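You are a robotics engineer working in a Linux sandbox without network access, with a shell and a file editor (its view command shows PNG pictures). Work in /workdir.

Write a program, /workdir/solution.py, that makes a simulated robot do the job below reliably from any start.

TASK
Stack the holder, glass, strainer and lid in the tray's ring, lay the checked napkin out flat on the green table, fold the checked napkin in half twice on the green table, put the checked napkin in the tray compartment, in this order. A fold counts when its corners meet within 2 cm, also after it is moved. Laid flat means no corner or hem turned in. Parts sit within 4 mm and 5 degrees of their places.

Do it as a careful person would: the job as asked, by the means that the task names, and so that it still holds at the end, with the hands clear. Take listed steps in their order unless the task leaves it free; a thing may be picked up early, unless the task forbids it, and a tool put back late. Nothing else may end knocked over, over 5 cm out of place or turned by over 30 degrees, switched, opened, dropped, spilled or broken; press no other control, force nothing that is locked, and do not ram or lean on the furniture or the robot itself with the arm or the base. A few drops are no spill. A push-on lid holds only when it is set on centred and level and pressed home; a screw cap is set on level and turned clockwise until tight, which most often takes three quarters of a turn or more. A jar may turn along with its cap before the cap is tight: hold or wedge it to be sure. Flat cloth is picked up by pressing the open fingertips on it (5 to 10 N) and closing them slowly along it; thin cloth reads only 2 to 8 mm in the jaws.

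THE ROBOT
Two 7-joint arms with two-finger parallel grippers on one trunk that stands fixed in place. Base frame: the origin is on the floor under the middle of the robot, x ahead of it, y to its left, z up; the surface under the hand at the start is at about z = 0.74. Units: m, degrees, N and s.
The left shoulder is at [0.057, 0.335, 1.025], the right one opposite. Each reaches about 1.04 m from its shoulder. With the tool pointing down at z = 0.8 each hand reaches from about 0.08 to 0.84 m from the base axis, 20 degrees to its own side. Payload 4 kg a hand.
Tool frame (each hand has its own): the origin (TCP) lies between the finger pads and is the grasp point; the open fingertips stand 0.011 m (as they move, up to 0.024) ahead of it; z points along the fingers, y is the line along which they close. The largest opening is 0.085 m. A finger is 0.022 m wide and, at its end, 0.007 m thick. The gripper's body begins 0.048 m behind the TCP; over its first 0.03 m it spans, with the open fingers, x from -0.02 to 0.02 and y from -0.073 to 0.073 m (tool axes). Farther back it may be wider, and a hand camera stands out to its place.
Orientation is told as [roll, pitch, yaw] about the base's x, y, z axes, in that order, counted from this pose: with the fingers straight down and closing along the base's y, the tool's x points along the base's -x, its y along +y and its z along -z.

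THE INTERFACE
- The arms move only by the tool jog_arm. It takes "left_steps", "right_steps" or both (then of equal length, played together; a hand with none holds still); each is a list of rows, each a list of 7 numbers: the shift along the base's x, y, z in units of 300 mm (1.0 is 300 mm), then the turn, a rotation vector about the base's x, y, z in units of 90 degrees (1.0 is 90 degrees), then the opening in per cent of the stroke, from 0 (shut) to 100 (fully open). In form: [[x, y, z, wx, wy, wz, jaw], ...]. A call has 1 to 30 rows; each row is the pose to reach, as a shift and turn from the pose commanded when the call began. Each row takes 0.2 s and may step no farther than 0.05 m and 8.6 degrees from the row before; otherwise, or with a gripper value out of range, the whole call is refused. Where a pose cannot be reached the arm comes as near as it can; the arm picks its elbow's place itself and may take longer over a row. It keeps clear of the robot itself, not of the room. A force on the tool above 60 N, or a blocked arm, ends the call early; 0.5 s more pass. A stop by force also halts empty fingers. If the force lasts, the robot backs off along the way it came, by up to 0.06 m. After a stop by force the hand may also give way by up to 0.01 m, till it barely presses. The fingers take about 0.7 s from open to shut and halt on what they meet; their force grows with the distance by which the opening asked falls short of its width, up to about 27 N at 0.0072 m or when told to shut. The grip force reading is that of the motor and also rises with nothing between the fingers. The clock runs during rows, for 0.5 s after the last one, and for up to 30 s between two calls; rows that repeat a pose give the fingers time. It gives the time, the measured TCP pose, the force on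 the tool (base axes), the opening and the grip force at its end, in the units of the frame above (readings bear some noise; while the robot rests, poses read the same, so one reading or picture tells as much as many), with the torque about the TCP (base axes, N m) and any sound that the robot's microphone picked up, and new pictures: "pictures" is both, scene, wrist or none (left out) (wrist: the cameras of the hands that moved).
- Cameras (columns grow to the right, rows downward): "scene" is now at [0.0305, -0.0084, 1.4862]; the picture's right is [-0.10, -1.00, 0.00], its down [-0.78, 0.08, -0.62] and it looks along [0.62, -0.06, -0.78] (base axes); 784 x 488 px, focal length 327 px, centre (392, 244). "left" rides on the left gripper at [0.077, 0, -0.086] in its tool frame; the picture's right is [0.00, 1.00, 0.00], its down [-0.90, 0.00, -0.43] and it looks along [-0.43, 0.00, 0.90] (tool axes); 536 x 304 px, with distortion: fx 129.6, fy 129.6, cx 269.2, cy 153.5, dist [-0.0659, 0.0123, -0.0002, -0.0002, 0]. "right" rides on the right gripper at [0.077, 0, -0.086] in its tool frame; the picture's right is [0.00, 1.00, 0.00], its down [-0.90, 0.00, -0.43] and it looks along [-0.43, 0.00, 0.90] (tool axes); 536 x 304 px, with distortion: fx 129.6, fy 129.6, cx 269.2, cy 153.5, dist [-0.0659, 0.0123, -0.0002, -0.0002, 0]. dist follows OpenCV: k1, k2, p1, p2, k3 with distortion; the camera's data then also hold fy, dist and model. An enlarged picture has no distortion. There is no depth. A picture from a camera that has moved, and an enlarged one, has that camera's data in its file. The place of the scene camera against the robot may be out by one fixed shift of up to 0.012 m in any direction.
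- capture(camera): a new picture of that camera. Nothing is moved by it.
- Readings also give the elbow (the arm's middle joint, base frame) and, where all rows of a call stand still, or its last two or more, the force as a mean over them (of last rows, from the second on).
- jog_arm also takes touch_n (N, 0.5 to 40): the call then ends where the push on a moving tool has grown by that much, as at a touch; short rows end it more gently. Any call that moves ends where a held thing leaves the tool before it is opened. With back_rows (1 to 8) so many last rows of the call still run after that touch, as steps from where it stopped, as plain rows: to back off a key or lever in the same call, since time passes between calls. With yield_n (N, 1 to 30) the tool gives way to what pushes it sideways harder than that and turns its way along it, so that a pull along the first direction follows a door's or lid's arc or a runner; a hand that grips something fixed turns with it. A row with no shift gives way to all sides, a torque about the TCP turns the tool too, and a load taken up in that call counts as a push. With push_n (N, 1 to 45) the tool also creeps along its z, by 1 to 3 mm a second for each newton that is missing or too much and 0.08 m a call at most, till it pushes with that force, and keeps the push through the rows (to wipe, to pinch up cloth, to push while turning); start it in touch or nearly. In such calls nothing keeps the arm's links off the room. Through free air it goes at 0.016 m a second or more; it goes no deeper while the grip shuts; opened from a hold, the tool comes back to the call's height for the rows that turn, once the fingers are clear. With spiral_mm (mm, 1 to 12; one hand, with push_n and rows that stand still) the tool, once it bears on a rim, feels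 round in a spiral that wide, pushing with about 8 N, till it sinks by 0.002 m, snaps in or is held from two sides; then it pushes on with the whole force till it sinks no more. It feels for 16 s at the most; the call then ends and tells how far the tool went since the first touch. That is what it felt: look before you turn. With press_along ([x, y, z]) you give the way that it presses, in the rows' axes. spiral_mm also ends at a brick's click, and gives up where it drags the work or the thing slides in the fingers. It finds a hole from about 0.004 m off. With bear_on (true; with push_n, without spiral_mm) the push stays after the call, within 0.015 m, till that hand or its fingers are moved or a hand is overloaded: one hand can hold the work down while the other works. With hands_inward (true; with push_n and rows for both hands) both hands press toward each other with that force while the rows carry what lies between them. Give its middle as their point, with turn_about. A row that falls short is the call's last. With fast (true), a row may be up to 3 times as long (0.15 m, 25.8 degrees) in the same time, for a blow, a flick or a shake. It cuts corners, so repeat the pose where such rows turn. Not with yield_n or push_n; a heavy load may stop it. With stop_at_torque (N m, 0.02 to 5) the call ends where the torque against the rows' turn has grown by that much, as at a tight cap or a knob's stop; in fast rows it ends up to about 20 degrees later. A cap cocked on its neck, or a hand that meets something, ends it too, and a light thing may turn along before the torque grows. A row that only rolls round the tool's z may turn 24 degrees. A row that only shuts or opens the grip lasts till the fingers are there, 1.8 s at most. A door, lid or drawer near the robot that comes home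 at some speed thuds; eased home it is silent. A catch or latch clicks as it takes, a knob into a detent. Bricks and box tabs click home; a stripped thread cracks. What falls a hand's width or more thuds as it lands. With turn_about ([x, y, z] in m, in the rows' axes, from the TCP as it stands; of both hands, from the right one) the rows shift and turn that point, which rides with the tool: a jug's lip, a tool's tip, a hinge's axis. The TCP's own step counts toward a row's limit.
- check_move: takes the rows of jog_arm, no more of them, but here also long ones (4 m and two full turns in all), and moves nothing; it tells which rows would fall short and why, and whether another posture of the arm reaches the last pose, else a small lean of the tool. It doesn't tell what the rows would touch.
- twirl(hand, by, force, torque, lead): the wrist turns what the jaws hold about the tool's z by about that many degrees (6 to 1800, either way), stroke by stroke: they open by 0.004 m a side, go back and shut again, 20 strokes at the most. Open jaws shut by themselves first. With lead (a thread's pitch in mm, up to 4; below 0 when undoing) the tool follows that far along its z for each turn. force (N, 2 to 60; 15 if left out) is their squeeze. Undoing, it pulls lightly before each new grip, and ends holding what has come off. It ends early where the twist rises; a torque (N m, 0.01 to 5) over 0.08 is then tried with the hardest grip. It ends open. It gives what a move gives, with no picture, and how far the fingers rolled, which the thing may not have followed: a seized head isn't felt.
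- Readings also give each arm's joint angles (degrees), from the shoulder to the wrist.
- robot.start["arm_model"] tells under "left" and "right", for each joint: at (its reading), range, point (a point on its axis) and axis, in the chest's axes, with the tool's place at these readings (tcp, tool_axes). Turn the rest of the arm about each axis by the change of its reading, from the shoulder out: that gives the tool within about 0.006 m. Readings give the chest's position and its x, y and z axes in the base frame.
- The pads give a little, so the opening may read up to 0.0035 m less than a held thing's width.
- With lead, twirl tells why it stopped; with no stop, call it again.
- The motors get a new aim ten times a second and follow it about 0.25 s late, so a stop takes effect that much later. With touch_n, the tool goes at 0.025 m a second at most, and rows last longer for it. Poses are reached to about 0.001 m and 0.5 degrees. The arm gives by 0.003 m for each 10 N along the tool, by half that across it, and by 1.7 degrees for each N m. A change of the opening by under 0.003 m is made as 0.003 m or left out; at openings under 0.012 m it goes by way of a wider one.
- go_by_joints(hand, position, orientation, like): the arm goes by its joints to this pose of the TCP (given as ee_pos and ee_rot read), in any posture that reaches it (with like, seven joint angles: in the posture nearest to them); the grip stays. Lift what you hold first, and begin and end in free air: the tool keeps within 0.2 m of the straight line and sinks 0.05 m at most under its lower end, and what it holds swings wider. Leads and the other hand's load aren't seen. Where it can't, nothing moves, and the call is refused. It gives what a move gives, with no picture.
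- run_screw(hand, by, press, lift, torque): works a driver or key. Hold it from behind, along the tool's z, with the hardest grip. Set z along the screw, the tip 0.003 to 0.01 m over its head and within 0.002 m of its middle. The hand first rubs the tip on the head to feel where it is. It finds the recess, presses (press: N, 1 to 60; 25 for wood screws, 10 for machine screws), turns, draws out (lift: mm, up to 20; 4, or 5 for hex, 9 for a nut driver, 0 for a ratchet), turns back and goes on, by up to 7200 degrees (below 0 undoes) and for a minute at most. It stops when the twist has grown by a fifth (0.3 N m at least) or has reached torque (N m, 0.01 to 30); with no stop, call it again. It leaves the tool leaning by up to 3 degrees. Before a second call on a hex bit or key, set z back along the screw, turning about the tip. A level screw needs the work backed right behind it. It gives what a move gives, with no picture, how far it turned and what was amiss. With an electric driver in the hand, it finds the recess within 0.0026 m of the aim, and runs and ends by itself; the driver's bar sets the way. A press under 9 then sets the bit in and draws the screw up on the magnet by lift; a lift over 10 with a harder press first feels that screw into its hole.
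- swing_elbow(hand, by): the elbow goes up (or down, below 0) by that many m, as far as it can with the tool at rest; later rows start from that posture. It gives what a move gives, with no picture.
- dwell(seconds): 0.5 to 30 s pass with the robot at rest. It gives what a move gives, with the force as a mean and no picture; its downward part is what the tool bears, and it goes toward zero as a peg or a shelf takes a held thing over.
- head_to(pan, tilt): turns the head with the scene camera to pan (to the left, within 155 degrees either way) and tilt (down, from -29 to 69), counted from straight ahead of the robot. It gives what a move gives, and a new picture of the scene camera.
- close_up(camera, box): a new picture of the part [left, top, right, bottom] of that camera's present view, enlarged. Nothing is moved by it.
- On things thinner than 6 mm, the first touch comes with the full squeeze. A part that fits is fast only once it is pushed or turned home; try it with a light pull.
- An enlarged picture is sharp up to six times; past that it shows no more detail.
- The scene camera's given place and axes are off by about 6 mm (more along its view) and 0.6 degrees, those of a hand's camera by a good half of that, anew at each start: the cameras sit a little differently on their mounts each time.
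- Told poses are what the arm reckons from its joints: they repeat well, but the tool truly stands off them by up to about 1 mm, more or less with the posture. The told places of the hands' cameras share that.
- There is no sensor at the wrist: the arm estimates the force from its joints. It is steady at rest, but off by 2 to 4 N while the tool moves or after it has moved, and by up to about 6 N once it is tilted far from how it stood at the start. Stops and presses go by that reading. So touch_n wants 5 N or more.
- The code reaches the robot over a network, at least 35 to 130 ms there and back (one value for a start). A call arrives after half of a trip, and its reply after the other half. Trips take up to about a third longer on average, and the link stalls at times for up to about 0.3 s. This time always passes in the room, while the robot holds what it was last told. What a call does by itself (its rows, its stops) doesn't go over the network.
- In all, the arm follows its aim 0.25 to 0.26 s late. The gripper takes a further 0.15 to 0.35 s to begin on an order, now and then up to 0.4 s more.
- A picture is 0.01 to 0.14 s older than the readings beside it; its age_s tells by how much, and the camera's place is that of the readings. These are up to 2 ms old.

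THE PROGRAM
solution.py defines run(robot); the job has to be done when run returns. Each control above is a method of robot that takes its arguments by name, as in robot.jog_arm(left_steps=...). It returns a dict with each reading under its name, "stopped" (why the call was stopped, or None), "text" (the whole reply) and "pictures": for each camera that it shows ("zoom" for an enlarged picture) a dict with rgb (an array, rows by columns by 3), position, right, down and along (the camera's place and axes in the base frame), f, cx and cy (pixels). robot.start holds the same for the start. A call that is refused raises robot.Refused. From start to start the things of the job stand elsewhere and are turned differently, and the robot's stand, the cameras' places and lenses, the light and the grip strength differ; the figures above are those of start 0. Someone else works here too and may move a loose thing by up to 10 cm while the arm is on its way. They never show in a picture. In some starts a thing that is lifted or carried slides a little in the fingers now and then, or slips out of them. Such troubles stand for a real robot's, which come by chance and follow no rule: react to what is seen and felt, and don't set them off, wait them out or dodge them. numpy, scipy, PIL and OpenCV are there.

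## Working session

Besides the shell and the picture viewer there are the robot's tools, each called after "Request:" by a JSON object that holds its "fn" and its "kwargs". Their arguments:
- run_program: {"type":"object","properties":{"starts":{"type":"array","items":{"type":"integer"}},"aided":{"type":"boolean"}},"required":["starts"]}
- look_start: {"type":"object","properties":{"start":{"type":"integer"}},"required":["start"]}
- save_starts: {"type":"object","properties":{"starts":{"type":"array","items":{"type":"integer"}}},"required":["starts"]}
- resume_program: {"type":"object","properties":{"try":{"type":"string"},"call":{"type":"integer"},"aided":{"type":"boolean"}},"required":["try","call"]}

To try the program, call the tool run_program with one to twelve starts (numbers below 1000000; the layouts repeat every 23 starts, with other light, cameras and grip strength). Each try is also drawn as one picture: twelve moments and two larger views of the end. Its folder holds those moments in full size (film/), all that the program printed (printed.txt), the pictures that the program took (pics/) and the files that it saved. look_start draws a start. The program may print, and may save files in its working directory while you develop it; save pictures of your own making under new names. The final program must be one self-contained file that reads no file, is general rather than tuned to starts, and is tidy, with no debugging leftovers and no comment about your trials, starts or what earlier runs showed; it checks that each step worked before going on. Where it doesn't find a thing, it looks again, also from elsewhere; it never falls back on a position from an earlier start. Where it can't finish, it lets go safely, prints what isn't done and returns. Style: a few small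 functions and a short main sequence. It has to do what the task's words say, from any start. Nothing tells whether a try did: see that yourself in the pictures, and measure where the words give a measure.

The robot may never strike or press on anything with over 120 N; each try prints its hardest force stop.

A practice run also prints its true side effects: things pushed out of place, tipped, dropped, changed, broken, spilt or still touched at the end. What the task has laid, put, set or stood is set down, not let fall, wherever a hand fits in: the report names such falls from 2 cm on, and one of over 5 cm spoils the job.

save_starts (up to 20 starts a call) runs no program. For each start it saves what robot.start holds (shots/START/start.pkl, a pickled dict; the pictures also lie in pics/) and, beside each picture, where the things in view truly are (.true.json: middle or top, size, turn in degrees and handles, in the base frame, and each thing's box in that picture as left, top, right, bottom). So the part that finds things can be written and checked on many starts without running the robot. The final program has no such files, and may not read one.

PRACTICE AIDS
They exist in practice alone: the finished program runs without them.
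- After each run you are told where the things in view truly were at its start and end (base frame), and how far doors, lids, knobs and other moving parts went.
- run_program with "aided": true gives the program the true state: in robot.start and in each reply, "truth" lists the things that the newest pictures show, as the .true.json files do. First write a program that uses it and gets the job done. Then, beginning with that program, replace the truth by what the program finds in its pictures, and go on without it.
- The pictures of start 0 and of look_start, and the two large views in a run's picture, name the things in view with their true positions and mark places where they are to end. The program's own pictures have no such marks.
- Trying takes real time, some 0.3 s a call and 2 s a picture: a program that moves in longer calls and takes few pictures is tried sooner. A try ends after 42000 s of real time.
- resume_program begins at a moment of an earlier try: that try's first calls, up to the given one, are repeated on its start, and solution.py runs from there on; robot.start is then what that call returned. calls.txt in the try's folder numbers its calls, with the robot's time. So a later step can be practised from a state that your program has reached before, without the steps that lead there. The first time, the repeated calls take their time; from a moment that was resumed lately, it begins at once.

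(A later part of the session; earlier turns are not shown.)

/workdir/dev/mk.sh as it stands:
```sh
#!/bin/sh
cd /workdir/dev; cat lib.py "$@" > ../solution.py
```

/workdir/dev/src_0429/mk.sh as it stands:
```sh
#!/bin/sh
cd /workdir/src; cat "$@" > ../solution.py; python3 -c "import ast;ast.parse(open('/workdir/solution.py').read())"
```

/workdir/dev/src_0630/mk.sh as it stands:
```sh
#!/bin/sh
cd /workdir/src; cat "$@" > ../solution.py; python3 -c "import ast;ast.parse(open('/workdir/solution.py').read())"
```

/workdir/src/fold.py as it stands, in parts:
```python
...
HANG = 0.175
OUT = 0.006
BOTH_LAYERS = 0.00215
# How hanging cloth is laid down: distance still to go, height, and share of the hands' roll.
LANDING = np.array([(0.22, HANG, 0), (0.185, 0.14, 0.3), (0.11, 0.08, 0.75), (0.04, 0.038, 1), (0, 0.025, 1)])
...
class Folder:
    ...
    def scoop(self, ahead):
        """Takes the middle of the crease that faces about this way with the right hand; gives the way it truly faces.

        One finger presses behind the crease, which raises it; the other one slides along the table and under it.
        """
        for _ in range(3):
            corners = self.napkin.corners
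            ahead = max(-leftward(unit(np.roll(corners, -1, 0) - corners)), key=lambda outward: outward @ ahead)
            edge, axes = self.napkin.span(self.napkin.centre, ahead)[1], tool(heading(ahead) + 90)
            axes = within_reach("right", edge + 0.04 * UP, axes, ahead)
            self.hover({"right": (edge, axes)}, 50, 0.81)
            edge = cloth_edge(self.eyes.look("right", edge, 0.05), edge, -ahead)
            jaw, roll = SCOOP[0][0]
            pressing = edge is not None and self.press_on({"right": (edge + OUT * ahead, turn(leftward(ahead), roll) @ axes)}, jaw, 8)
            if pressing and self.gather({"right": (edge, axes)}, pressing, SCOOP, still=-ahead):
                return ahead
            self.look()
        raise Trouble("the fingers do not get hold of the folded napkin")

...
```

```bash
cd /workdir/src; cat parts.py; cat dbg.py lay.py xs.py xf.py gs.sh
```

```text
# ---------------------------------------------------------------- seeing the round parts

BOARD = TABLE + 0.012
FLOOR = TABLE + 0.006

# Where the fingers take a part: its width and height there, how far the tips go past that, and how far off they start.
Hold = namedtuple("Hold", "width height depth back")


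class Shape:
    """A round part, given by points (radius, height over its foot) in mm: its profile, and the circles that show as edges.

    Walls are straight stretches of its outline. Along the circle cue it shows its colour, a range of (redness,
    blueness, brightness). It is stacked by its hold, with its foot at the height seat, and turned over by its waist.
    Fallen over, it rests at the tilts lying; let go at the tilts leave, it comes to stand or to lie on its side.
    """

    def __init__(self, name, profile, circles, cue, colour, walls=(), clear=False, **facts):
        self.name, self.profile, self.cue, self.colour = name, np.array(profile) / 1000, cue[1] / 1000, np.float32(colour)
        self.radius, self.height = self.profile.max(0)
        self.__dict__.update(facts)
        solid = cv2.fillPoly(np.zeros((400, 200), np.uint8), [np.int32(4000 * self.profile + [0, 20])], int(not clear))
        self.solid = cv2.erode(solid, np.ones((3, 3))) > 0
        marks = [(r, h, a, 0.175 * max(r, 22), 0) for r, h in circles for a in range(5, 360, 10)]
        marks += [(r, h, a, 0, 5) for low, high in walls for a in (-88, 88)
                  for r, h in np.linspace(low, high, round((high[1] - low[1]) / 5) + 1)]
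        marks += [(*cue, a, 0, 0) for a in range(0, 360, 20)]
        r, h, a, around, upward = np.array(marks, float).T
        cos, sin = np.cos(np.radians(a)), np.sin(np.radians(a))
        self.marks = np.float32([r * cos / 1000, r * sin / 1000, h / 1000, np.ones_like(r)]).T
        self.tangents = np.float32([-sin * around, cos * around, upward, 0 * r]).T / 1000

    def lowest(self, axes):
        """Height of the lowest point over the middle of the foot, for these axes."""
        slant = np.sqrt(np.maximum(0, 1 - axes[..., 2:] ** 2))
        return (self.profile[:, 1] * axes[..., 2:] - self.profile[:, 0] * slant).min(-1)

    def tint(self, view):
        """How well each pixel has this part's colour, from 0 to 1."""
        values = np.dstack([redness(view.image), blueness(view.image), np.log(view.image[..., 1])])
        return np.clip(np.minimum(values - self.colour[:, 0], self.colour[:, 1] - values).min(2) / 0.06 + 0.5, 0, 1)

    def weights(self, distance):
        """What share of the visible edges each mark stands for, seen from this far off at each of the ELEVATIONS."""
        eyes = distance * np.array([towards(e)[[0, 2, 1]] for e in ELEVATIONS]) + UP * self.height / 2
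        rays = np.float32(unit(eyes[:, None] - self.marks[:, :3]))
        steps = 4000 * (self.marks[:, None, :3] + rays[:, :, None] * np.arange(0.0005, 0.07, 0.0005, dtype=np.float32)[:, None])
        hidden = self.solid[np.int32(np.clip(steps[..., 2] + 20, 0, 399)), np.int32(np.minimum(norm(steps[..., :2]), 199))].any(2)
        length = norm(np.cross(self.tangents[:, :3], rays)) * ~hidden
        # Seen edge-on, the far half of a circle only repeats the near one.
        length *= np.where(self.marks[:, 0] < 0, np.minimum(1, np.abs(rays[..., 2]) / 0.3), 1)
        return np.float32(length / (length.sum(1, keepdims=True) + 0.05))


ELEVATIONS = np.arange(-90, 91, 4)
RING = Shape("ring", [(33.5, 0), (38, 0), (38, 6), (33.5, 6)], [(33.5, 6), (38, 6)], (36, 6), [(0.35, 0.8), (-0.6, -0.1), (-9, 9)])
HOLDER = Shape("holder", [(0, 0), (33, 0), (31.5, 11), (31.5, 48.5), (29.4, 48.5), (29.4, 13.5), (0, 13.5)],
               [(32.2, 47.8), (29.4, 47), (33, 0.7), (33.3, 4.3), (32, 10.6), (29.2, 13.5), (26.7, 13.5)],
               (14, 42), [(0.17, 0.45), (-0.17, 0.1), (-0.9, 0.15)], walls=[((31.5, 13), (31.5, 44))],
               hold=Hold(0.065, 0.035, 0.013, 0.048), waist=Hold(0.064, 0.028, 0.013, 0.065),
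               seat=0.0, lying=[90], leave=[30, 90, 108])
GLASS = Shape("glass", [(25, 0), (30.8, 85)], [(30.8, 84), (30.5, 78), (29.8, 64.2), (29.5, 58.7)],
              (29.6, 61.5), [(0.7, 9), (-0.25, 0.3), (-9, 9)], walls=[((26, 10), (30, 76))], clear=True,
              hold=Hold(0.062, 0.080, 0.014, 0.041), waist=Hold(0.059, 0.043, 0.008, 0.06),
              seat=0.0125, lying=[87], leave=[0, 87, 108])
STRAINER = Shape("strainer", [(0, 0), (19.5, 0), (20.9, 3), (24.2, 49.4), (31.8, 49.4), (31.8, 51.6), (29, 52), (29, 62), (25.8, 62),
                              (25.8, 52), (23, 52), (20.7, 23.5), (0, 23.5)],
                 [(29, 61.8), (25.8, 61.8), (31.8, 51.4), (31.8, 49.5), (29, 52.5), (25.8, 53.2), (23.9, 52), (24.3, 49.4), (20.7, 23.5),
                  (21, 3), (19.5, 0)],
                 (10, 25), [(0.05, 0.34), (-1.0, -0.3), (-9, 9)], walls=[((21, 5), (24, 45)), ((29, 55), (29, 60))],
                 hold=Hold(0.065, 0.051, 0.009, 0.042), waist=Hold(0.065, 0.051, 0.009, 0.065),
                 seat=0.047, lying=[76], leave=[0, 76, 108])
LID = Shape("lid", [(0, 0), (22.7, 0), (24.2, 7), (29.2, 8.8), (7, 14), (7.6, 26.7), (5, 28), (0, 28)],
            [(29.3, 8.8), (7.8, 26.9), (7.2, 14.1), (22.7, 0), (24.4, 6.8)], (20, 11), [(-9, 0.15), (0.38, 9), (-9, 9)],
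            hold=Hold(0.016, 0.024, 0.006, 0.032), waist=Hold(0.0586, 0.009, 0.006, 0.04),
            seat=0.1025, lying=[140], leave=[62])
PARTS = (HOLDER, GLASS, STRAINER, LID)
HANDLE = np.array([(34, 46), (42, 53), (49, 55), (56, 46), (55, 38), (46, 20), (34, 19)]) / 1000


class Sighting:
    """A part where it was seen."""

    def __init__(self, shape, foot, axis, score=1.0, handle=None):
        self.shape, self.foot, self.axis, self.score, self.handle = shape, foot, axis, score, handle
        self.top = foot + axis * shape.height
        self.middle = foot + axis * shape.height / 2

    def near(self, other):
        return norm(self.middle - other.middle) < 0.003 and angle(self.axis, other.axis) < 6

    def handle_gap(self, points):
        if self.handle is None:
            return 1.0
        return norm(points[:, None] - handle_points(self.foot, self.axis, self.handle)[::2]).min() - 0.003

    def gap(self, points):
        """Distance from the nearest of these points to the part."""
        along = (points - self.middle) @ self.axis
        aside = norm(points - self.middle - along[:, None] * self.axis) - self.shape.radius
        return min(np.maximum(np.abs(along) - self.shape.height / 2, aside).min(), self.handle_gap(points))


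def edge_field(view, near):
    """Which way the edges run at each pixel, as a doubled angle."""
    scale = view.scale(near)
    image = cv2.GaussianBlur(np.log(view.image), (0, 0), max(0.3, 0.0003 * scale))
    gx, gy = (cv2.Sobel(image, -1, *d) * np.float32(scale / 8000) for d in ((1, 0), (0, 1)))
    xx, yy, xy = (gx * gx).sum(2), (gy * gy).sum(2), (gx * gy).sum(2)
    return np.dstack([yy - xx, -2 * xy]) / ((xx + yy + 0.004) ** 0.8)[..., None]


def along_edges(found, tx, ty):
    return (found[..., 0] * (tx * tx - ty * ty) + found[..., 1] * 2 * tx * ty) / (tx * tx + ty * ty + 1e-14)


def agreement(shape, view, field, weights, feet, axes, every=1):
    """How well the shape's edges and colour match the picture, for many poses at once, by every so many marks."""
    foot, axis = np.float32((feet - view.position) @ view.axes), np.float32(axes @ view.axes)
    aside = (foot * axis).sum(1, keepdims=True) * axis - foot
    frame = np.stack([unit(aside), np.cross(axis, unit(aside)), axis, foot], 1).astype(np.float32)
    p, t = shape.marks[::every] @ frame, shape.tangents[::every] @ frame
    flat = p[..., :2] / p[..., 2:]
    found = np.nan_to_num(view.sample(view.middle + view.f * flat, field))
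    match = along_edges(found, t[..., 0] - flat[..., 0] * t[..., 2], t[..., 1] - flat[..., 1] * t[..., 2])
    elevation = np.degrees(np.arctan2(-(foot * axis).sum(1) - shape.height / 2, norm(aside)))
    edges = every * (match * weights[np.int32((elevation + 92) / 4), ::every]).sum(1)
    return 0.8 * edges + 0.2 * found[:, ~shape.tangents[::every].any(1), 2].mean(1)


def refine(shape, views, feet, axes, cost, shift=np.eye(3), swivel=np.eye(3), trust=50):
    """Searches on from the given poses for the best match less cost. Rows of shift and swivel scale its steps.

    With trust over 50 the score leans to the better view, as the other one may be blocked.
    """
    random = np.random.default_rng(0)
    middle, near = shape.height * 0.75, feet.mean(0)
    sharp = [np.dstack([edge_field(view, near), shape.tint(view)]) for view in views]
    weights = [shape.weights(norm(near + middle * axes.mean(0) - view.position)) for view in views]
    for blur, keep, rounds, every in ((0.002, 400, 3, 3), (0.001, 100, 5, 1), (0.0005, 20, 6, 1)):
        fields = [cv2.GaussianBlur(field, (0, 0), blur * view.scale(near)) for view, field in zip(views, sharp)]
        for k in range(rounds):
            scores = np.hstack([[agreement(shape, *seen, feet[i:i + 2000], axes[i:i + 2000], every)
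                                 for seen in zip(views, fields, weights)] for i in range(0, len(feet), 2000)])
            best = np.argsort(cost(feet, axes) - scores.mean(0))[:20000]
            # Of poses much alike only the best goes on, so that a false match cannot crowd out the true one.
            cells = np.round(np.hstack([feet[best] + middle * axes[best], shape.radius * axes[best]]) / (2500 * blur ** 2))
            best = best[np.sort(np.unique(cells, axis=0, return_index=True)[1])[:keep]]
            part = Sighting(shape, feet[best[0]], axes[best[0]], np.percentile(scores[:, best[0]], trust))
            parents = np.resize(best, 2000)
            stride = blur * 0.7 ** k * (np.arange(2000) >= len(best))[:, None]
            centres = feet[parents] + middle * axes[parents] + stride * random.normal(size=(2000, len(shift))) @ shift
            spin = stride / shape.radius * random.normal(size=(2000, len(swivel))) @ swivel
            axes = unit(axes[parents] + np.cross(spin, axes[parents]))
            feet = centres - middle * axes
    if shape is HOLDER:
        part.handle = handle_way(views, part.foot, part.axis)
    return part


def handle_points(foot, axis, way):
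    line = np.vstack([np.linspace(a, b, 4, endpoint=False) for a, b in zip(HANDLE, HANDLE[1:])])
    return foot + line @ np.array([way, axis])


def line_match(view, field, points):
    """How well edges in the picture run along these lines, point by point."""
    pixels, normals = view.across(points, unit(np.gradient(points, axis=-2)))
    return along_edges(np.nan_to_num(view.sample(pixels, field)), normals[..., 1], -normals[..., 0])


def handle_way(views, foot, axis):
    """The direction in which the holder's handle stands off. An edge that runs on past its end is something else."""
    ways = np.array([align(UP, axis) @ towards(a) for a in range(0, 360, 3)])
    points = np.array([handle_points(foot, axis, way) for way in ways])
    beyond = foot + 0.046 * axis + np.linspace(0.066, 0.09, 8)[:, None] * ways[:, None]
    score = 0
    for view in views:
        field = cv2.GaussianBlur(edge_field(view, foot), (0, 0), 0.002 * view.scale(foot))
        free = norm(np.cross(foot + 0.025 * axis - points, unit(points - view.position))) > HOLDER.radius
        score += (free * line_match(view, field, points)).mean(1) - 0.6 * np.maximum(0, line_match(view, field, beyond).mean(1))
    return ways[score.argmax()]


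def scattered(part, shift, swivel, count=6000):
    """Poses about that of part. Rows of shift (m) and swivel (rad) give the scatter."""
    random = np.random.default_rng(1)
    axes = unit(part.axis + np.cross(random.normal(size=(count, len(swivel))) @ swivel, part.axis))
    return part.foot + part.shape.height * 0.75 * (part.axis - axes) + random.normal(size=(count, 3)) @ shift, axes


def measure(part, views, shift, swivel):
    """Where a part is that is expected at a pose, give or take the rows of shift (m) and swivel (rad)."""
    def cost(feet, axes):
        moved = feet - part.foot + part.shape.height * 0.75 * (axes - part.axis)
        return 0.005 * (norm(moved @ np.linalg.pinv(shift)) ** 2 + norm(np.cross(part.axis, axes) @ np.linalg.pinv(swivel)) ** 2)

    steps = [rows / np.maximum(norm(rows)[:, None], full) for rows, full in ((shift, 0.002), (swivel, 0.05))]
    return refine(part.shape, views, *scattered(part, shift, swivel), cost, *steps)


def colour_spots(shape, view, region, count):
    """The pixels about which most of the part's colour shows, among those over the region (a grid of points)."""
    pixels = view.project(region + UP * shape.cue)
    amount = cv2.GaussianBlur(shape.tint(view), (0, 0), 0.8 * shape.radius * view.scale(region.mean((0, 1))))
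    amount = np.nan_to_num(view.sample(pixels, amount))
    peaks = (amount >= cv2.dilate(amount, np.ones((7, 7)))) & (amount > 0.01)
    return pixels[peaks][np.argsort(-amount[peaks])[:count]]


def resting_poses(shape, view, pixel, rests, reach):
    """Poses of the part with its colour within reach of this pixel, for each of the rests (surface height, tilt)."""
    poses = [(z, turn(towards(way), tilt) @ UP) for z, tilt in rests
             for way in np.linspace(0, 360, max(1, int(48 * np.sin(np.radians(tilt)))), endpoint=False)]
    heights, axes = map(np.array, zip(*poses))
    feet = view.onto(pixel, (heights - shape.lowest(axes) + shape.cue * axes[:, 2])[:, None]) - shape.cue * axes
    shifts = plan_grid(0.003, 0, (-reach, -reach), (reach, reach)).reshape(-1, 3)
    shifts = shifts[norm(shifts) <= reach]
    return (feet[:, None] + shifts).reshape(-1, 3), np.repeat(axes, len(shifts), 0)


def spot(shape, views, around, half, last=None, others=()):
    """The best match for a part at rest within half (m) of around, or where it was last; clear of the others."""
    region = plan_grid(0.005, TABLE, around[:2] - half, around[:2] + half)
    spots = [(view, pixel) for view in views for pixel in colour_spots(shape, view, region, 2 if last else 3)]
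    others = [other for other in others if not last or norm(level(other.middle - last.middle)) > 0.04]
    highest = max(BOARD, last.foot[2] + shape.lowest(last.axis)) if last else BOARD

    def cost(feet, axes):
        low, middles = feet[:, 2] + shape.lowest(axes), feet + axes * shape.height / 2
        crowded = sum(norm(level(middles - other.middle)) < 0.04 for other in others)
        return 10 * np.maximum(0, np.maximum(TABLE - low, low - highest) - 0.001) + 0.3 * np.minimum(norm(level(axes)), 0.07) + crowded

    standing = [*product((TABLE, FLOOR, BOARD), [0]), *product([TABLE], (8, 16, 24, 32))]
    fallen = [*product((TABLE, FLOOR, BOARD), shape.lying), *product([TABLE + 0.003], (50, 68, 100))]
    best = Sighting(shape, around, UP, 0.0)
    for rests, reach in ((standing, 0.018), (fallen, 0.024)):
        poses = [resting_poses(shape, view, pixel, rests, reach) for view, pixel in spots]
        poses += [scattered(last, 0.004 * np.eye(3), 0.15 * np.eye(3))] if last else []
< truncated lines 242-267 >
...lower() or 'left the' in x: print(r['time_s'],'  !',x[:160])
            return r
        def swing_elbow(s,**kw):
            e=G['arms'].state[kw['hand']+'_elbow']; r=robot.swing_elbow(**kw); print(now(),'  elbow',kw['hand'],np.round(e,2),np.round(r[kw['hand']+'_elbow'],2)); return r
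        def go_by_joints(s,**kw): print(now(),'  BY JOINTS',kw['hand']); return robot.go_by_joints(**kw)
    TRUTH.update(truth(robot.start)); LOG['truth0']=dict(TRUTH); LOG['start']={k:pack(v) for k,v in robot.start['pictures'].items()}
    return R()
def hook(owner,name,after=None,before=None):
    get,put=(owner.__getitem__,owner.__setitem__) if isinstance(owner,dict) else (lambda k:getattr(owner,k),lambda k,v:setattr(owner,k,v))
    f=get(name)
    def g(*a,**k):
        if before: before(*a,**k)
        r=f(*a,**k)
        if after:
            try: after(r,*a,**k)
            except Exception: traceback.print_exc()
        return r
    put(name,g)
def note(tag,part,ref=None):
    t=TRUTH.get(NAMES[part.shape.name])
    LOG['notes'].append(dict(tag=tag,name=part.shape.name,n=len(LOG['pics']),foot=part.foot,axis=part.axis,truth=t,pose=G['arms'].pose('left'),ref=ref))
    print(f"{now()} {tag} {part.shape.name} mid {part.middle} tilt {angle(part.axis,UP):.1f} sc {part.score:.2f}",'' if part.handle is None else 'h %.0f'%heading(part.handle),'' if ref is None else f'off {np.round((part.foot-ref)*1000,1)}','| true',t and (t.get('centre'),t.get('tilt'),t.get('yaw')))
def dump():
    LOG.update(fix=G['eyes'].fix,green=G['eyes'].green)
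    if 'f' in G: LOG.update(tray=G['f'].tray,marks=G['f'].marks)
    pickle.dump(LOG,open('log.pkl','wb'))
def corners():
    t=TRUTH.get('checked napkin')
    if not t: return None,''
    c=np.array(t['own_corners']); return c,f"true {c.tolist()} sides {np.round(norm(c-np.roll(c,-1,0))*1000)} diag {np.round(norm(c[:2]-c[2:])*1000)} top {t['top_z']} open {t['lies_open']}"
def seen(n,f):
    c,txt=corners(); LOG['notes'].append(dict(tag='look',name='napkin',n=len(LOG['pics']),corners=n.corners,truth=TRUTH.get('checked napkin')))
    e='' if c is None or n.share<0.53 else np.round([(q-c[norm(c-q).argmin()])[:2]*1000 for q in n.corners]).astype(int).tolist()
    print(f"{now()} look {txt}\n      seen {np.round(n.corners[:,:2],3).tolist() if c is None or n.share<0.53 else ''} share {n.share:.3f} err {e} checks {[round(float(np.ptp(n.ruler(k)[1])),2) for k in range(4)]} sharp {[round(float(n.sharpness(k))*1000,1) for k in range(4)]}")
def peek(f,tag):
    f.eyes.look('scene',f.middle+[0,0.05,0.04],0.25); c,txt=corners()
    LOG['notes'].append(dict(tag=tag,name='napkin',n=len(LOG['pics']),corners=None,truth=TRUTH.get('checked napkin'))); print(now(),tag,txt); return c
def pinched(r,f,holds,*a,**k):
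    A=f.arms; hs=list(holds); way=unit(holds['right'][0]-holds['left'][0]) if len(hs)==2 else towards(-90)
    print(now(),'pinch',r,[(A.width(h),A.state[h+'_gripper_force'],A.state[h+'_force'][2]) for h in hs],'drift',[round(float((f.tips(h)-holds[h][0])@leftward(way))*1000,1) for h in hs])
    c=peek(f,'pinched')
    if c is not None: print('      along',np.round((c-f.tips(hs[0]))@leftward(way)*1000).tolist())
    if len(hs)==1: rel('scooped')
def rel(tag):
    c,_=corners()
    if c is None: return
    d=lambda a,b:np.round((c[a]-c[b])*1000).astype(int).tolist()
    print(f'>> {tag}: c3-c0 {d(3,0)} c2-c1 {d(2,1)} c1-c0 {d(1,0)} c2-c0 {d(2,0)} max {round(max(norm(a-b) for a in c for b in c)*1000)}')
def sighted(r,f,ends,mark,*a):
    print(now(),'sight',mark,'shift',None if r is None else [np.round((a-b)[:2]*1000,1).tolist() for a,b in zip(r,ends)],'ends',None if r is None else np.round(r,4)[:,:2].tolist())
    if r is not None and norm(r[0]-r[1])<0.2:
        v=G['view']; w=unit(r[0]-r[1]); hem=f.marks[0]-5.34
        s=[way_to_mark(v,r[1]+0.045*w,w,sg*leftward(w),hem+0.045/CHECK) for sg in (1,-1)]; print('      stagger',np.round(np.array(s)*1000,1))
def swung(r,f,stations,*a,**k):
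    if len(stations)==1 and stations[0][1]==HANG and stations[0][3]==0: peek(f,'hang'); rel('hang'); print('      grips',[(f.arms.width(h),f.arms.state[h+'_gripper_force']) for h in HANDS])
def watch(arms,tray):
    st=Sighting(Shape('s',[(34,0),(34,132)],[(1,1)],(1,1),[(0,1)]*3,clear=True),on_tray(tray,RING_PLACE),UP); rows=arms.rows
    def spied(paths,step,swing):
        r=rows(paths,step,swing)
        for h in r:
            g=min(st.gap(hand_points(p,a,j/100*STROKE)) for p,a,j in r[h])
            if g<0.028: print(f'{now()}   NEAR stack {h} {g:.3f}')
        return r
    arms.rows=spied
def hooks():
    g=globals()
    hook(Arms,'__init__',lambda r,a,*_:G.update(arms=a)); hook(Eyes,'__init__',lambda r,e,*_:G.update(eyes=e))
    hook(Eyes,'look',lambda r,*a:G.update(view=r))
    hook(g,'survey',lambda r,a,e:print(now(),'tray',r,{k:np.round(v*1000,1).tolist() for k,v in e.fix.items()},(TRUTH.get('tea tray') or {}).get('centre')))
    hook(g,'fit_tray',lambda r,v,k=None:G.setdefault('trays',[]).append(r and np.round(r[0]*[1000,1000,1],1).tolist()))
    hook(Stacker,'build',lambda r,s:print('trays',G['trays']))
    hook(g,'measure',lambda r,p,*a:note('measure',r,p.foot)); hook(g,'spot',lambda r,*a:note('spot',r))
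    hook(Stacker,'pick',lambda r,s,p,h,a:show(s.arms,'left',('picked' if r else 'MISSED')+(' top' if h is p.shape.hold else ' WAIST')))
    hook(Stacker,'lower',lambda r,s,p:show(s.arms,'left','lowered' if r else 'NOT HOME'))
    hook(Stacker,'seated',lambda r,s,sh,*a:print(now(),'seated',sh.name,r,'real',round(time.time()-G['t0'])))
    hook(Folder,'__init__',lambda r,f,a,e,t:(G.update(f=f),watch(a,t),print('front',f.front,'left',f.left)))
    hook(Folder,'look',seen); hook(Folder,'gather',pinched); hook(Folder,'sight',sighted); hook(Folder,'swing',swung)
    hook(Folder,'press_on',lambda r,*a:r or print(now(),'MOVED'))
    for k in ('lay_flat','fold_once','fold_again','put_away'): hook(Folder,k,lambda r,f,k=k:(print(now(),'==',k,'done; real',round(time.time()-G['t0'])),k=='lay_flat' or rel(k)))
def resume(robot,run):
    import glob
    o=pickle.load(open(glob.glob(f'/workdir/runs/{run}*/log.pkl')[0],'rb'))
    st=dict(robot.dwell(seconds=0.5)); st['pictures']={c:robot.capture(camera=c)['pictures'][c] for c in CAMERAS}
    robot.start=st; arms=Arms(robot); eyes=Eyes(robot,arms); eyes.fix=o['fix']; eyes.green=o['green']
    return arms,eyes,o
job=run
def run(robot):
    G['t0']=time.time(); robot=spy(robot); hooks()
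    try: dev(robot)
    except Trouble as e: print('TROUBLE',e)
    finally: dump(); print('real',time.time()-G['t0'])
def dev(robot): job(robot)
def folder(robot,run,look=True):
    arms,eyes,o=resume(robot,run); sb=Folder.stand_back; Folder.stand_back=lambda s:None
    tf=table_front; globals()['table_front']=lambda v,t:round((t[0]-0.205)/0.025)*0.025-0.002
    f=Folder(arms,eyes,o['tray']); Folder.stand_back=sb; f.marks=o['marks']
    if look: f.look()
    return f

import builtins
def print(*a,**k):
    t=' '.join(map(str,a)); open('full.txt','a').write(t+'\n')
    if G.get('quiet',True) and (' true [' in t or '| true' in t or t.startswith(('front','      along'))) and not t.startswith('>>'): return
    builtins.print(t)
def variant():
    import glob
    done=''.join(open(p).read() for p in glob.glob('/workdir/runs/0[3-9]*/printed.txt')+glob.glob('/workdir/runs/[1-9]*/printed.txt'))
    for k,v in V.items():
        if f'VARIANT {k} ' not in done: print('VARIANT',k,v); return v
    raise Trouble('no variant left')
def stage(f,tag,wrist=False):
    peek(f,tag); c,_=corners(); L,R=f.tips('left'),f.tips('right'); w=unit(level(R-L)); n=leftward(w)
    if c is None: return
    d=lambda a,b:np.round(np.array([(c[a]-c[b])@w,(c[a]-c[b])@n,c[a][2]-c[b][2]])*1000).astype(int).tolist()
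    lean=[[round(float(np.degrees(np.arcsin(f.arms.pose(h)[1][:,2]@u)))) for u in (w,n)] for h in HANDS]
    print(f">> {tag}: c3-c0 {d(3,0)} c2-c1 {d(2,1)} back {np.round((L-c)@n*1000).astype(int).tolist()} z {np.round((c[:,2]-TABLE)*1000).astype(int).tolist()} lean {lean}")
    if wrist:
        for h in HANDS: f.eyes.look(h)
LAYOUTS=np.array([[0.632,-0.328],[0.562,-0.107],[0.634,-0.294],[0.639,-0.208],[0.623,-0.239],[0.629,-0.196],[0.642,-0.208],[0.581,-0.125],[0.64,-0.091],[0.666,-0.23],[0.713,-0.197],[0.706,-0.291],[0.677,-0.258],[0.675,-0.157],[0.684,-0.291],[0.603,-0.328],[0.626,-0.146],[0.685,-0.264],[0.634,-0.264],[0.518,-0.161],[0.615,-0.303],[0.604,-0.194],[0.597,-0.297]])
def layout(): return int(norm(LAYOUTS-LOG['truth0']['checked napkin']['centre'][:2]).argmin())
def print(*a,**k):
    t=' '.join(map(str,a)); open('full.txt','a').write(t+'\n')
    if t.startswith(('TROUBLE','Stopped','The job')) or (G.get('loud') and t.startswith('##')): builtins.print(t[:200])
def packet(f,tag,way,look=True):
    if look: peek(f,tag)
    c,_=corners(); a=-towards(way); s=leftward(a)
    d=[[int(round(1000*(c[k]-c[0])@u)) for k in (3,2,1)] for u in (a,s)]
    print(f'## {tag} along {d[0]} lat {d[1]} max {round(max(norm(p-q) for p in c for q in c)*1000)}')
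def cloth_only(robot):
    arms=Arms(robot); eyes=Eyes(robot,arms); st=Stacker(arms,eyes,survey(arms,eyes)); st.find_ring(); st.rise()
    return Folder(arms,eyes,st.tray)
def tracer():
    def after(r,a,paths,*x,**k):
        if G.get('trace') and paths: print('   trace',now(),[(round(a.jaw[h]),round(a.width(h)*1e4),round(a.state[h+'_gripper_force']),round(a.state[h+'_force'][2]),round(float((a.pose(h)[0]+a.pose(h)[1][:,2]*fingertips(a.width(h)))[2]*1000-740),1)) for h in HANDS])
    hook(Arms,'go',after)
    hook(Folder,'gather',lambda *a,**k:G.update(trace=False),lambda *a,**k:G.update(trace=True))
def pick(order,**factors):
    L=layout(); k=order.index(L); v={n:x[k%len(x)] for n,x in factors.items()}; print('## layout',L,v); return v
def frame(f,tag,cam=False):
    f.eyes.look('scene',level(f.tips('left'))+[0.03,-0.05,0.76],0.16); c,_=corners()
    way=yaw_of(f.arms.pose('left')[1])-90; a=-towards(way); s=leftward(a); t=f.tips('left')
    if c is None: return print('##',tag,'unseen')
    print(f"## {tag} tip {np.round(t*1000).astype(int).tolist()} way {wrap(way):.0f} c0 {[int(round(1000*(c[0]-t)@u)) for u in (a,s)]} along {[int(round(1000*(c[k]-c[0])@a)) for k in (3,2,1)]} lat {[int(round(1000*(c[k]-c[0])@s)) for k in (3,2,1)]} z {np.round((c[[0,3,2,1],2]-TABLE)*1000).astype(int).tolist()}")
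def staged(f,every=3):
    fo=f.arms.follow
    def follow(paths,step):
        p=paths['left']; frame(f,'t0')
        for k in range(0,len(p),every): fo({'left':p[k:k+every]},step); frame(f,f't{k+every}')
        return True
    f.arms.follow=follow
def finish(f):
    f.middle=on_tray(f.tray,COMPARTMENT+0.012*UP); f.park['left']=f.middle+[-0.05,0.3,0.22],tool(-255); f.look(); packet(f,'final',85,False)
    c,_=corners(); print('## top',TRUTH['checked napkin']['top_z'],'box',np.round((f.napkin.corners-f.middle)[:,:2]*1000).astype(int).tolist())
def state(f,tag,way=180):
    f.look(); packet(f,tag+f" top {TRUTH['checked napkin']['top_z']}",way,False)
def pat(f,a,b,jaw=0,force=6,slide=None):
    c=f.napkin.corners; p=c[0]+a*unit(c[3]-c[0])+b*unit(c[1]-c[0])
    holds={'left':(p,within_reach('left',p+0.04*UP,tool(-90),towards(180)))}
    pressing=f.press_on(holds,jaw,force); f.arms.go({'left':[()]*3},**pressing)
    if slide is not None: f.arms.go({'left':[(f.arms.pose('left')[0]+slide,)]},step=0.006,**pressing)
def towing_old(start, ahead, end):
    """Points on a smooth way from start to end, each with the heading of a napkin that trails behind it."""
    t = np.linspace(0, 1, 200)[:, None]
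    lead = min(0.1, (end[1] - start[1]) / 3)
    out, bend = start + lead * ahead, np.array([end[0] - lead / 2, start[1] + lead, 0])
    points = level((1 - t) ** 3 * start + 3 * t * (1 - t) ** 2 * out + 3 * t ** 2 * (1 - t) * bend + t ** 3 * end)
    way = [(points[0], heading(ahead))]
    for before, point in zip(points, points[1:]):
        ahead = unit(point - before + TRAIL * ahead)
        if norm(point - way[-1][0]) > 0.016:
            way.append((point, heading(ahead)))
    return way + [(points[-1], heading(ahead))]


def filming(f):
    G['c']=corners()[0]; edge=f.napkin.span(f.napkin.centre,towards(180))[1]
    f.arms.travel({'left':(level(edge)+[0,0.17,0.90],tool(-90,-50))},jaw=100); f.arms.move('left',level(edge)+[0,0.17,0.805])
    def after(r,a,paths,*x,**k):
        if 'right' in paths and f.tips('right')[2]<0.775:
            f.eyes.look('left',level(edge)+[0.02,0,0.75],0.035); f.eyes.look('scene',level(edge)+[0.06,0,0.75],0.11); c,_=corners()
            print('##',now(),round(a.jaw['right']),round(a.width('right')*1e4),round(a.state['right_gripper_force']),np.round(a.state['right_force']),None if c is None else np.round((c[[0,3,2,1],:2]-G['c'][[0,3,2,1],:2])*1000).astype(int).T.tolist())
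    hook(Arms,'go',after)
def scoop3(f,inside,stages,force=8,lift=3,h='right'):
    """stages: lists of (inner finger shift, jaw, roll)"""
    A=f.arms; corners=f.napkin.corners
    ahead=max(-leftward(unit(np.roll(corners,-1,0)-corners)),key=lambda o:o@towards(180))
    edge,axes=f.napkin.span(f.napkin.centre,ahead)[1],tool(heading(ahead)+90)
    axes=within_reach(h,edge+0.04*UP,axes,ahead)
    f.hover({h:(edge,axes)},50,0.81); edge=cloth_edge(f.eyes.look(h,edge,0.05),edge,-ahead)
    def pose(inner,jaw,roll):
        x=turn(leftward(ahead),roll)@axes; return inner-fingertip(x,jaw,-ahead),x,jaw
    def inner():
        p,x=A.pose(h); return p+fingertip(x,A.jaw[h],-ahead)
    s0=stages[0][0]; at=level(edge)-inside/1000*ahead
    A.go({h:[pose(at+UP*0.785,*s0[1:])]}); off=max(0,A.state[h+'_force'][2])
    A.go({h:[pose(at+UP*(TABLE+0.007),*s0[1:])]},step=0.021)
    for st in stages:
        z=inner()[2]
        with suppress(Slipped): A.go({h:[pose(at+UP*z-ahead*s/1000+0.001*(k%2==0)*leftward(ahead),j,r) for k,(s,j,r) in enumerate(st)]},push_n=force+off,press_along=[0,0,-1])
    with suppress(Slipped): A.go({h:[(A.pose(h)[0]+lift/1000*UP,),(None,None,0)]})
    return ahead
def which(V):
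    import glob
    done=''.join(open(p).read() for p in glob.glob('/workdir/runs/09[7-9]*/printed.txt')+glob.glob('/workdir/runs/1*/printed.txt'))
    k=next(k for k in V if f'VARIANT {k} ' not in done); print('## VARIANT',k,'.'); return V[k]
def dev(robot):
    v=pick([7,8,9,12,2,1,13,3,14,15,16,18,0,4,5,6,10,11,17,19,20,21,22],out=[0.005,0.007]); tracer(); globals().update(OUT=v['out'])
    hook(Folder,'fold_again',lambda r,f:packet(f,f"fold2 top {round(TRUTH['checked napkin']['top_z']*1000-740)}",180,False))
    hook(Folder,'put_away',lambda r,f:packet(f,'final',88,False))
    job(robot)
#!/bin/sh
cd /workdir/src; ./rs.sh $1 | sed 's/TROUBLE the napkin does not lie folded in the compartment/ALARM/' | cut -c1-330; for d in ../runs/$1*; do echo ${d##*start} $(grep -E ' pinch |grips' $d/full.txt | tail -n +3 | sed 's/drift.*//; s/0\.00//g; s/^[0-9. ]*//; s/pinch //' | tr -d ',\n') $(grep -E 'BY JOINTS|  ! |NEAR' $d/full.txt | cut -c1-70 | head -3); done
```

```bash
cd /workdir/src; cp fold.py old/fold_102.py
python3 - <<'EOF'
s=open('fold.py').read()
s=s.replace("""OUT = 0.006
BOTH_LAYERS = 0.00215
""","""# A pinch at the crease of the folded strip reads more than this when it has both layers.
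BOTH_LAYERS = 0.00215
# How far outside a crease the middle between the fingers is set to scoop it.
OUTSIDE = 0.005
""").replace("edge + OUT * ahead","edge + OUTSIDE * ahead")
open('fold.py','w').write(s)
EOF
./mk.sh $(cat ALL); wc ../solution.py; awk 'length>130' ../solution.py | wc -l; python3 -m pyflakes ../solution.py 2>&1 | head
```

```text
 1655 10596 84289 ../solution.py
9
python3.13: No module named pyflakes
```

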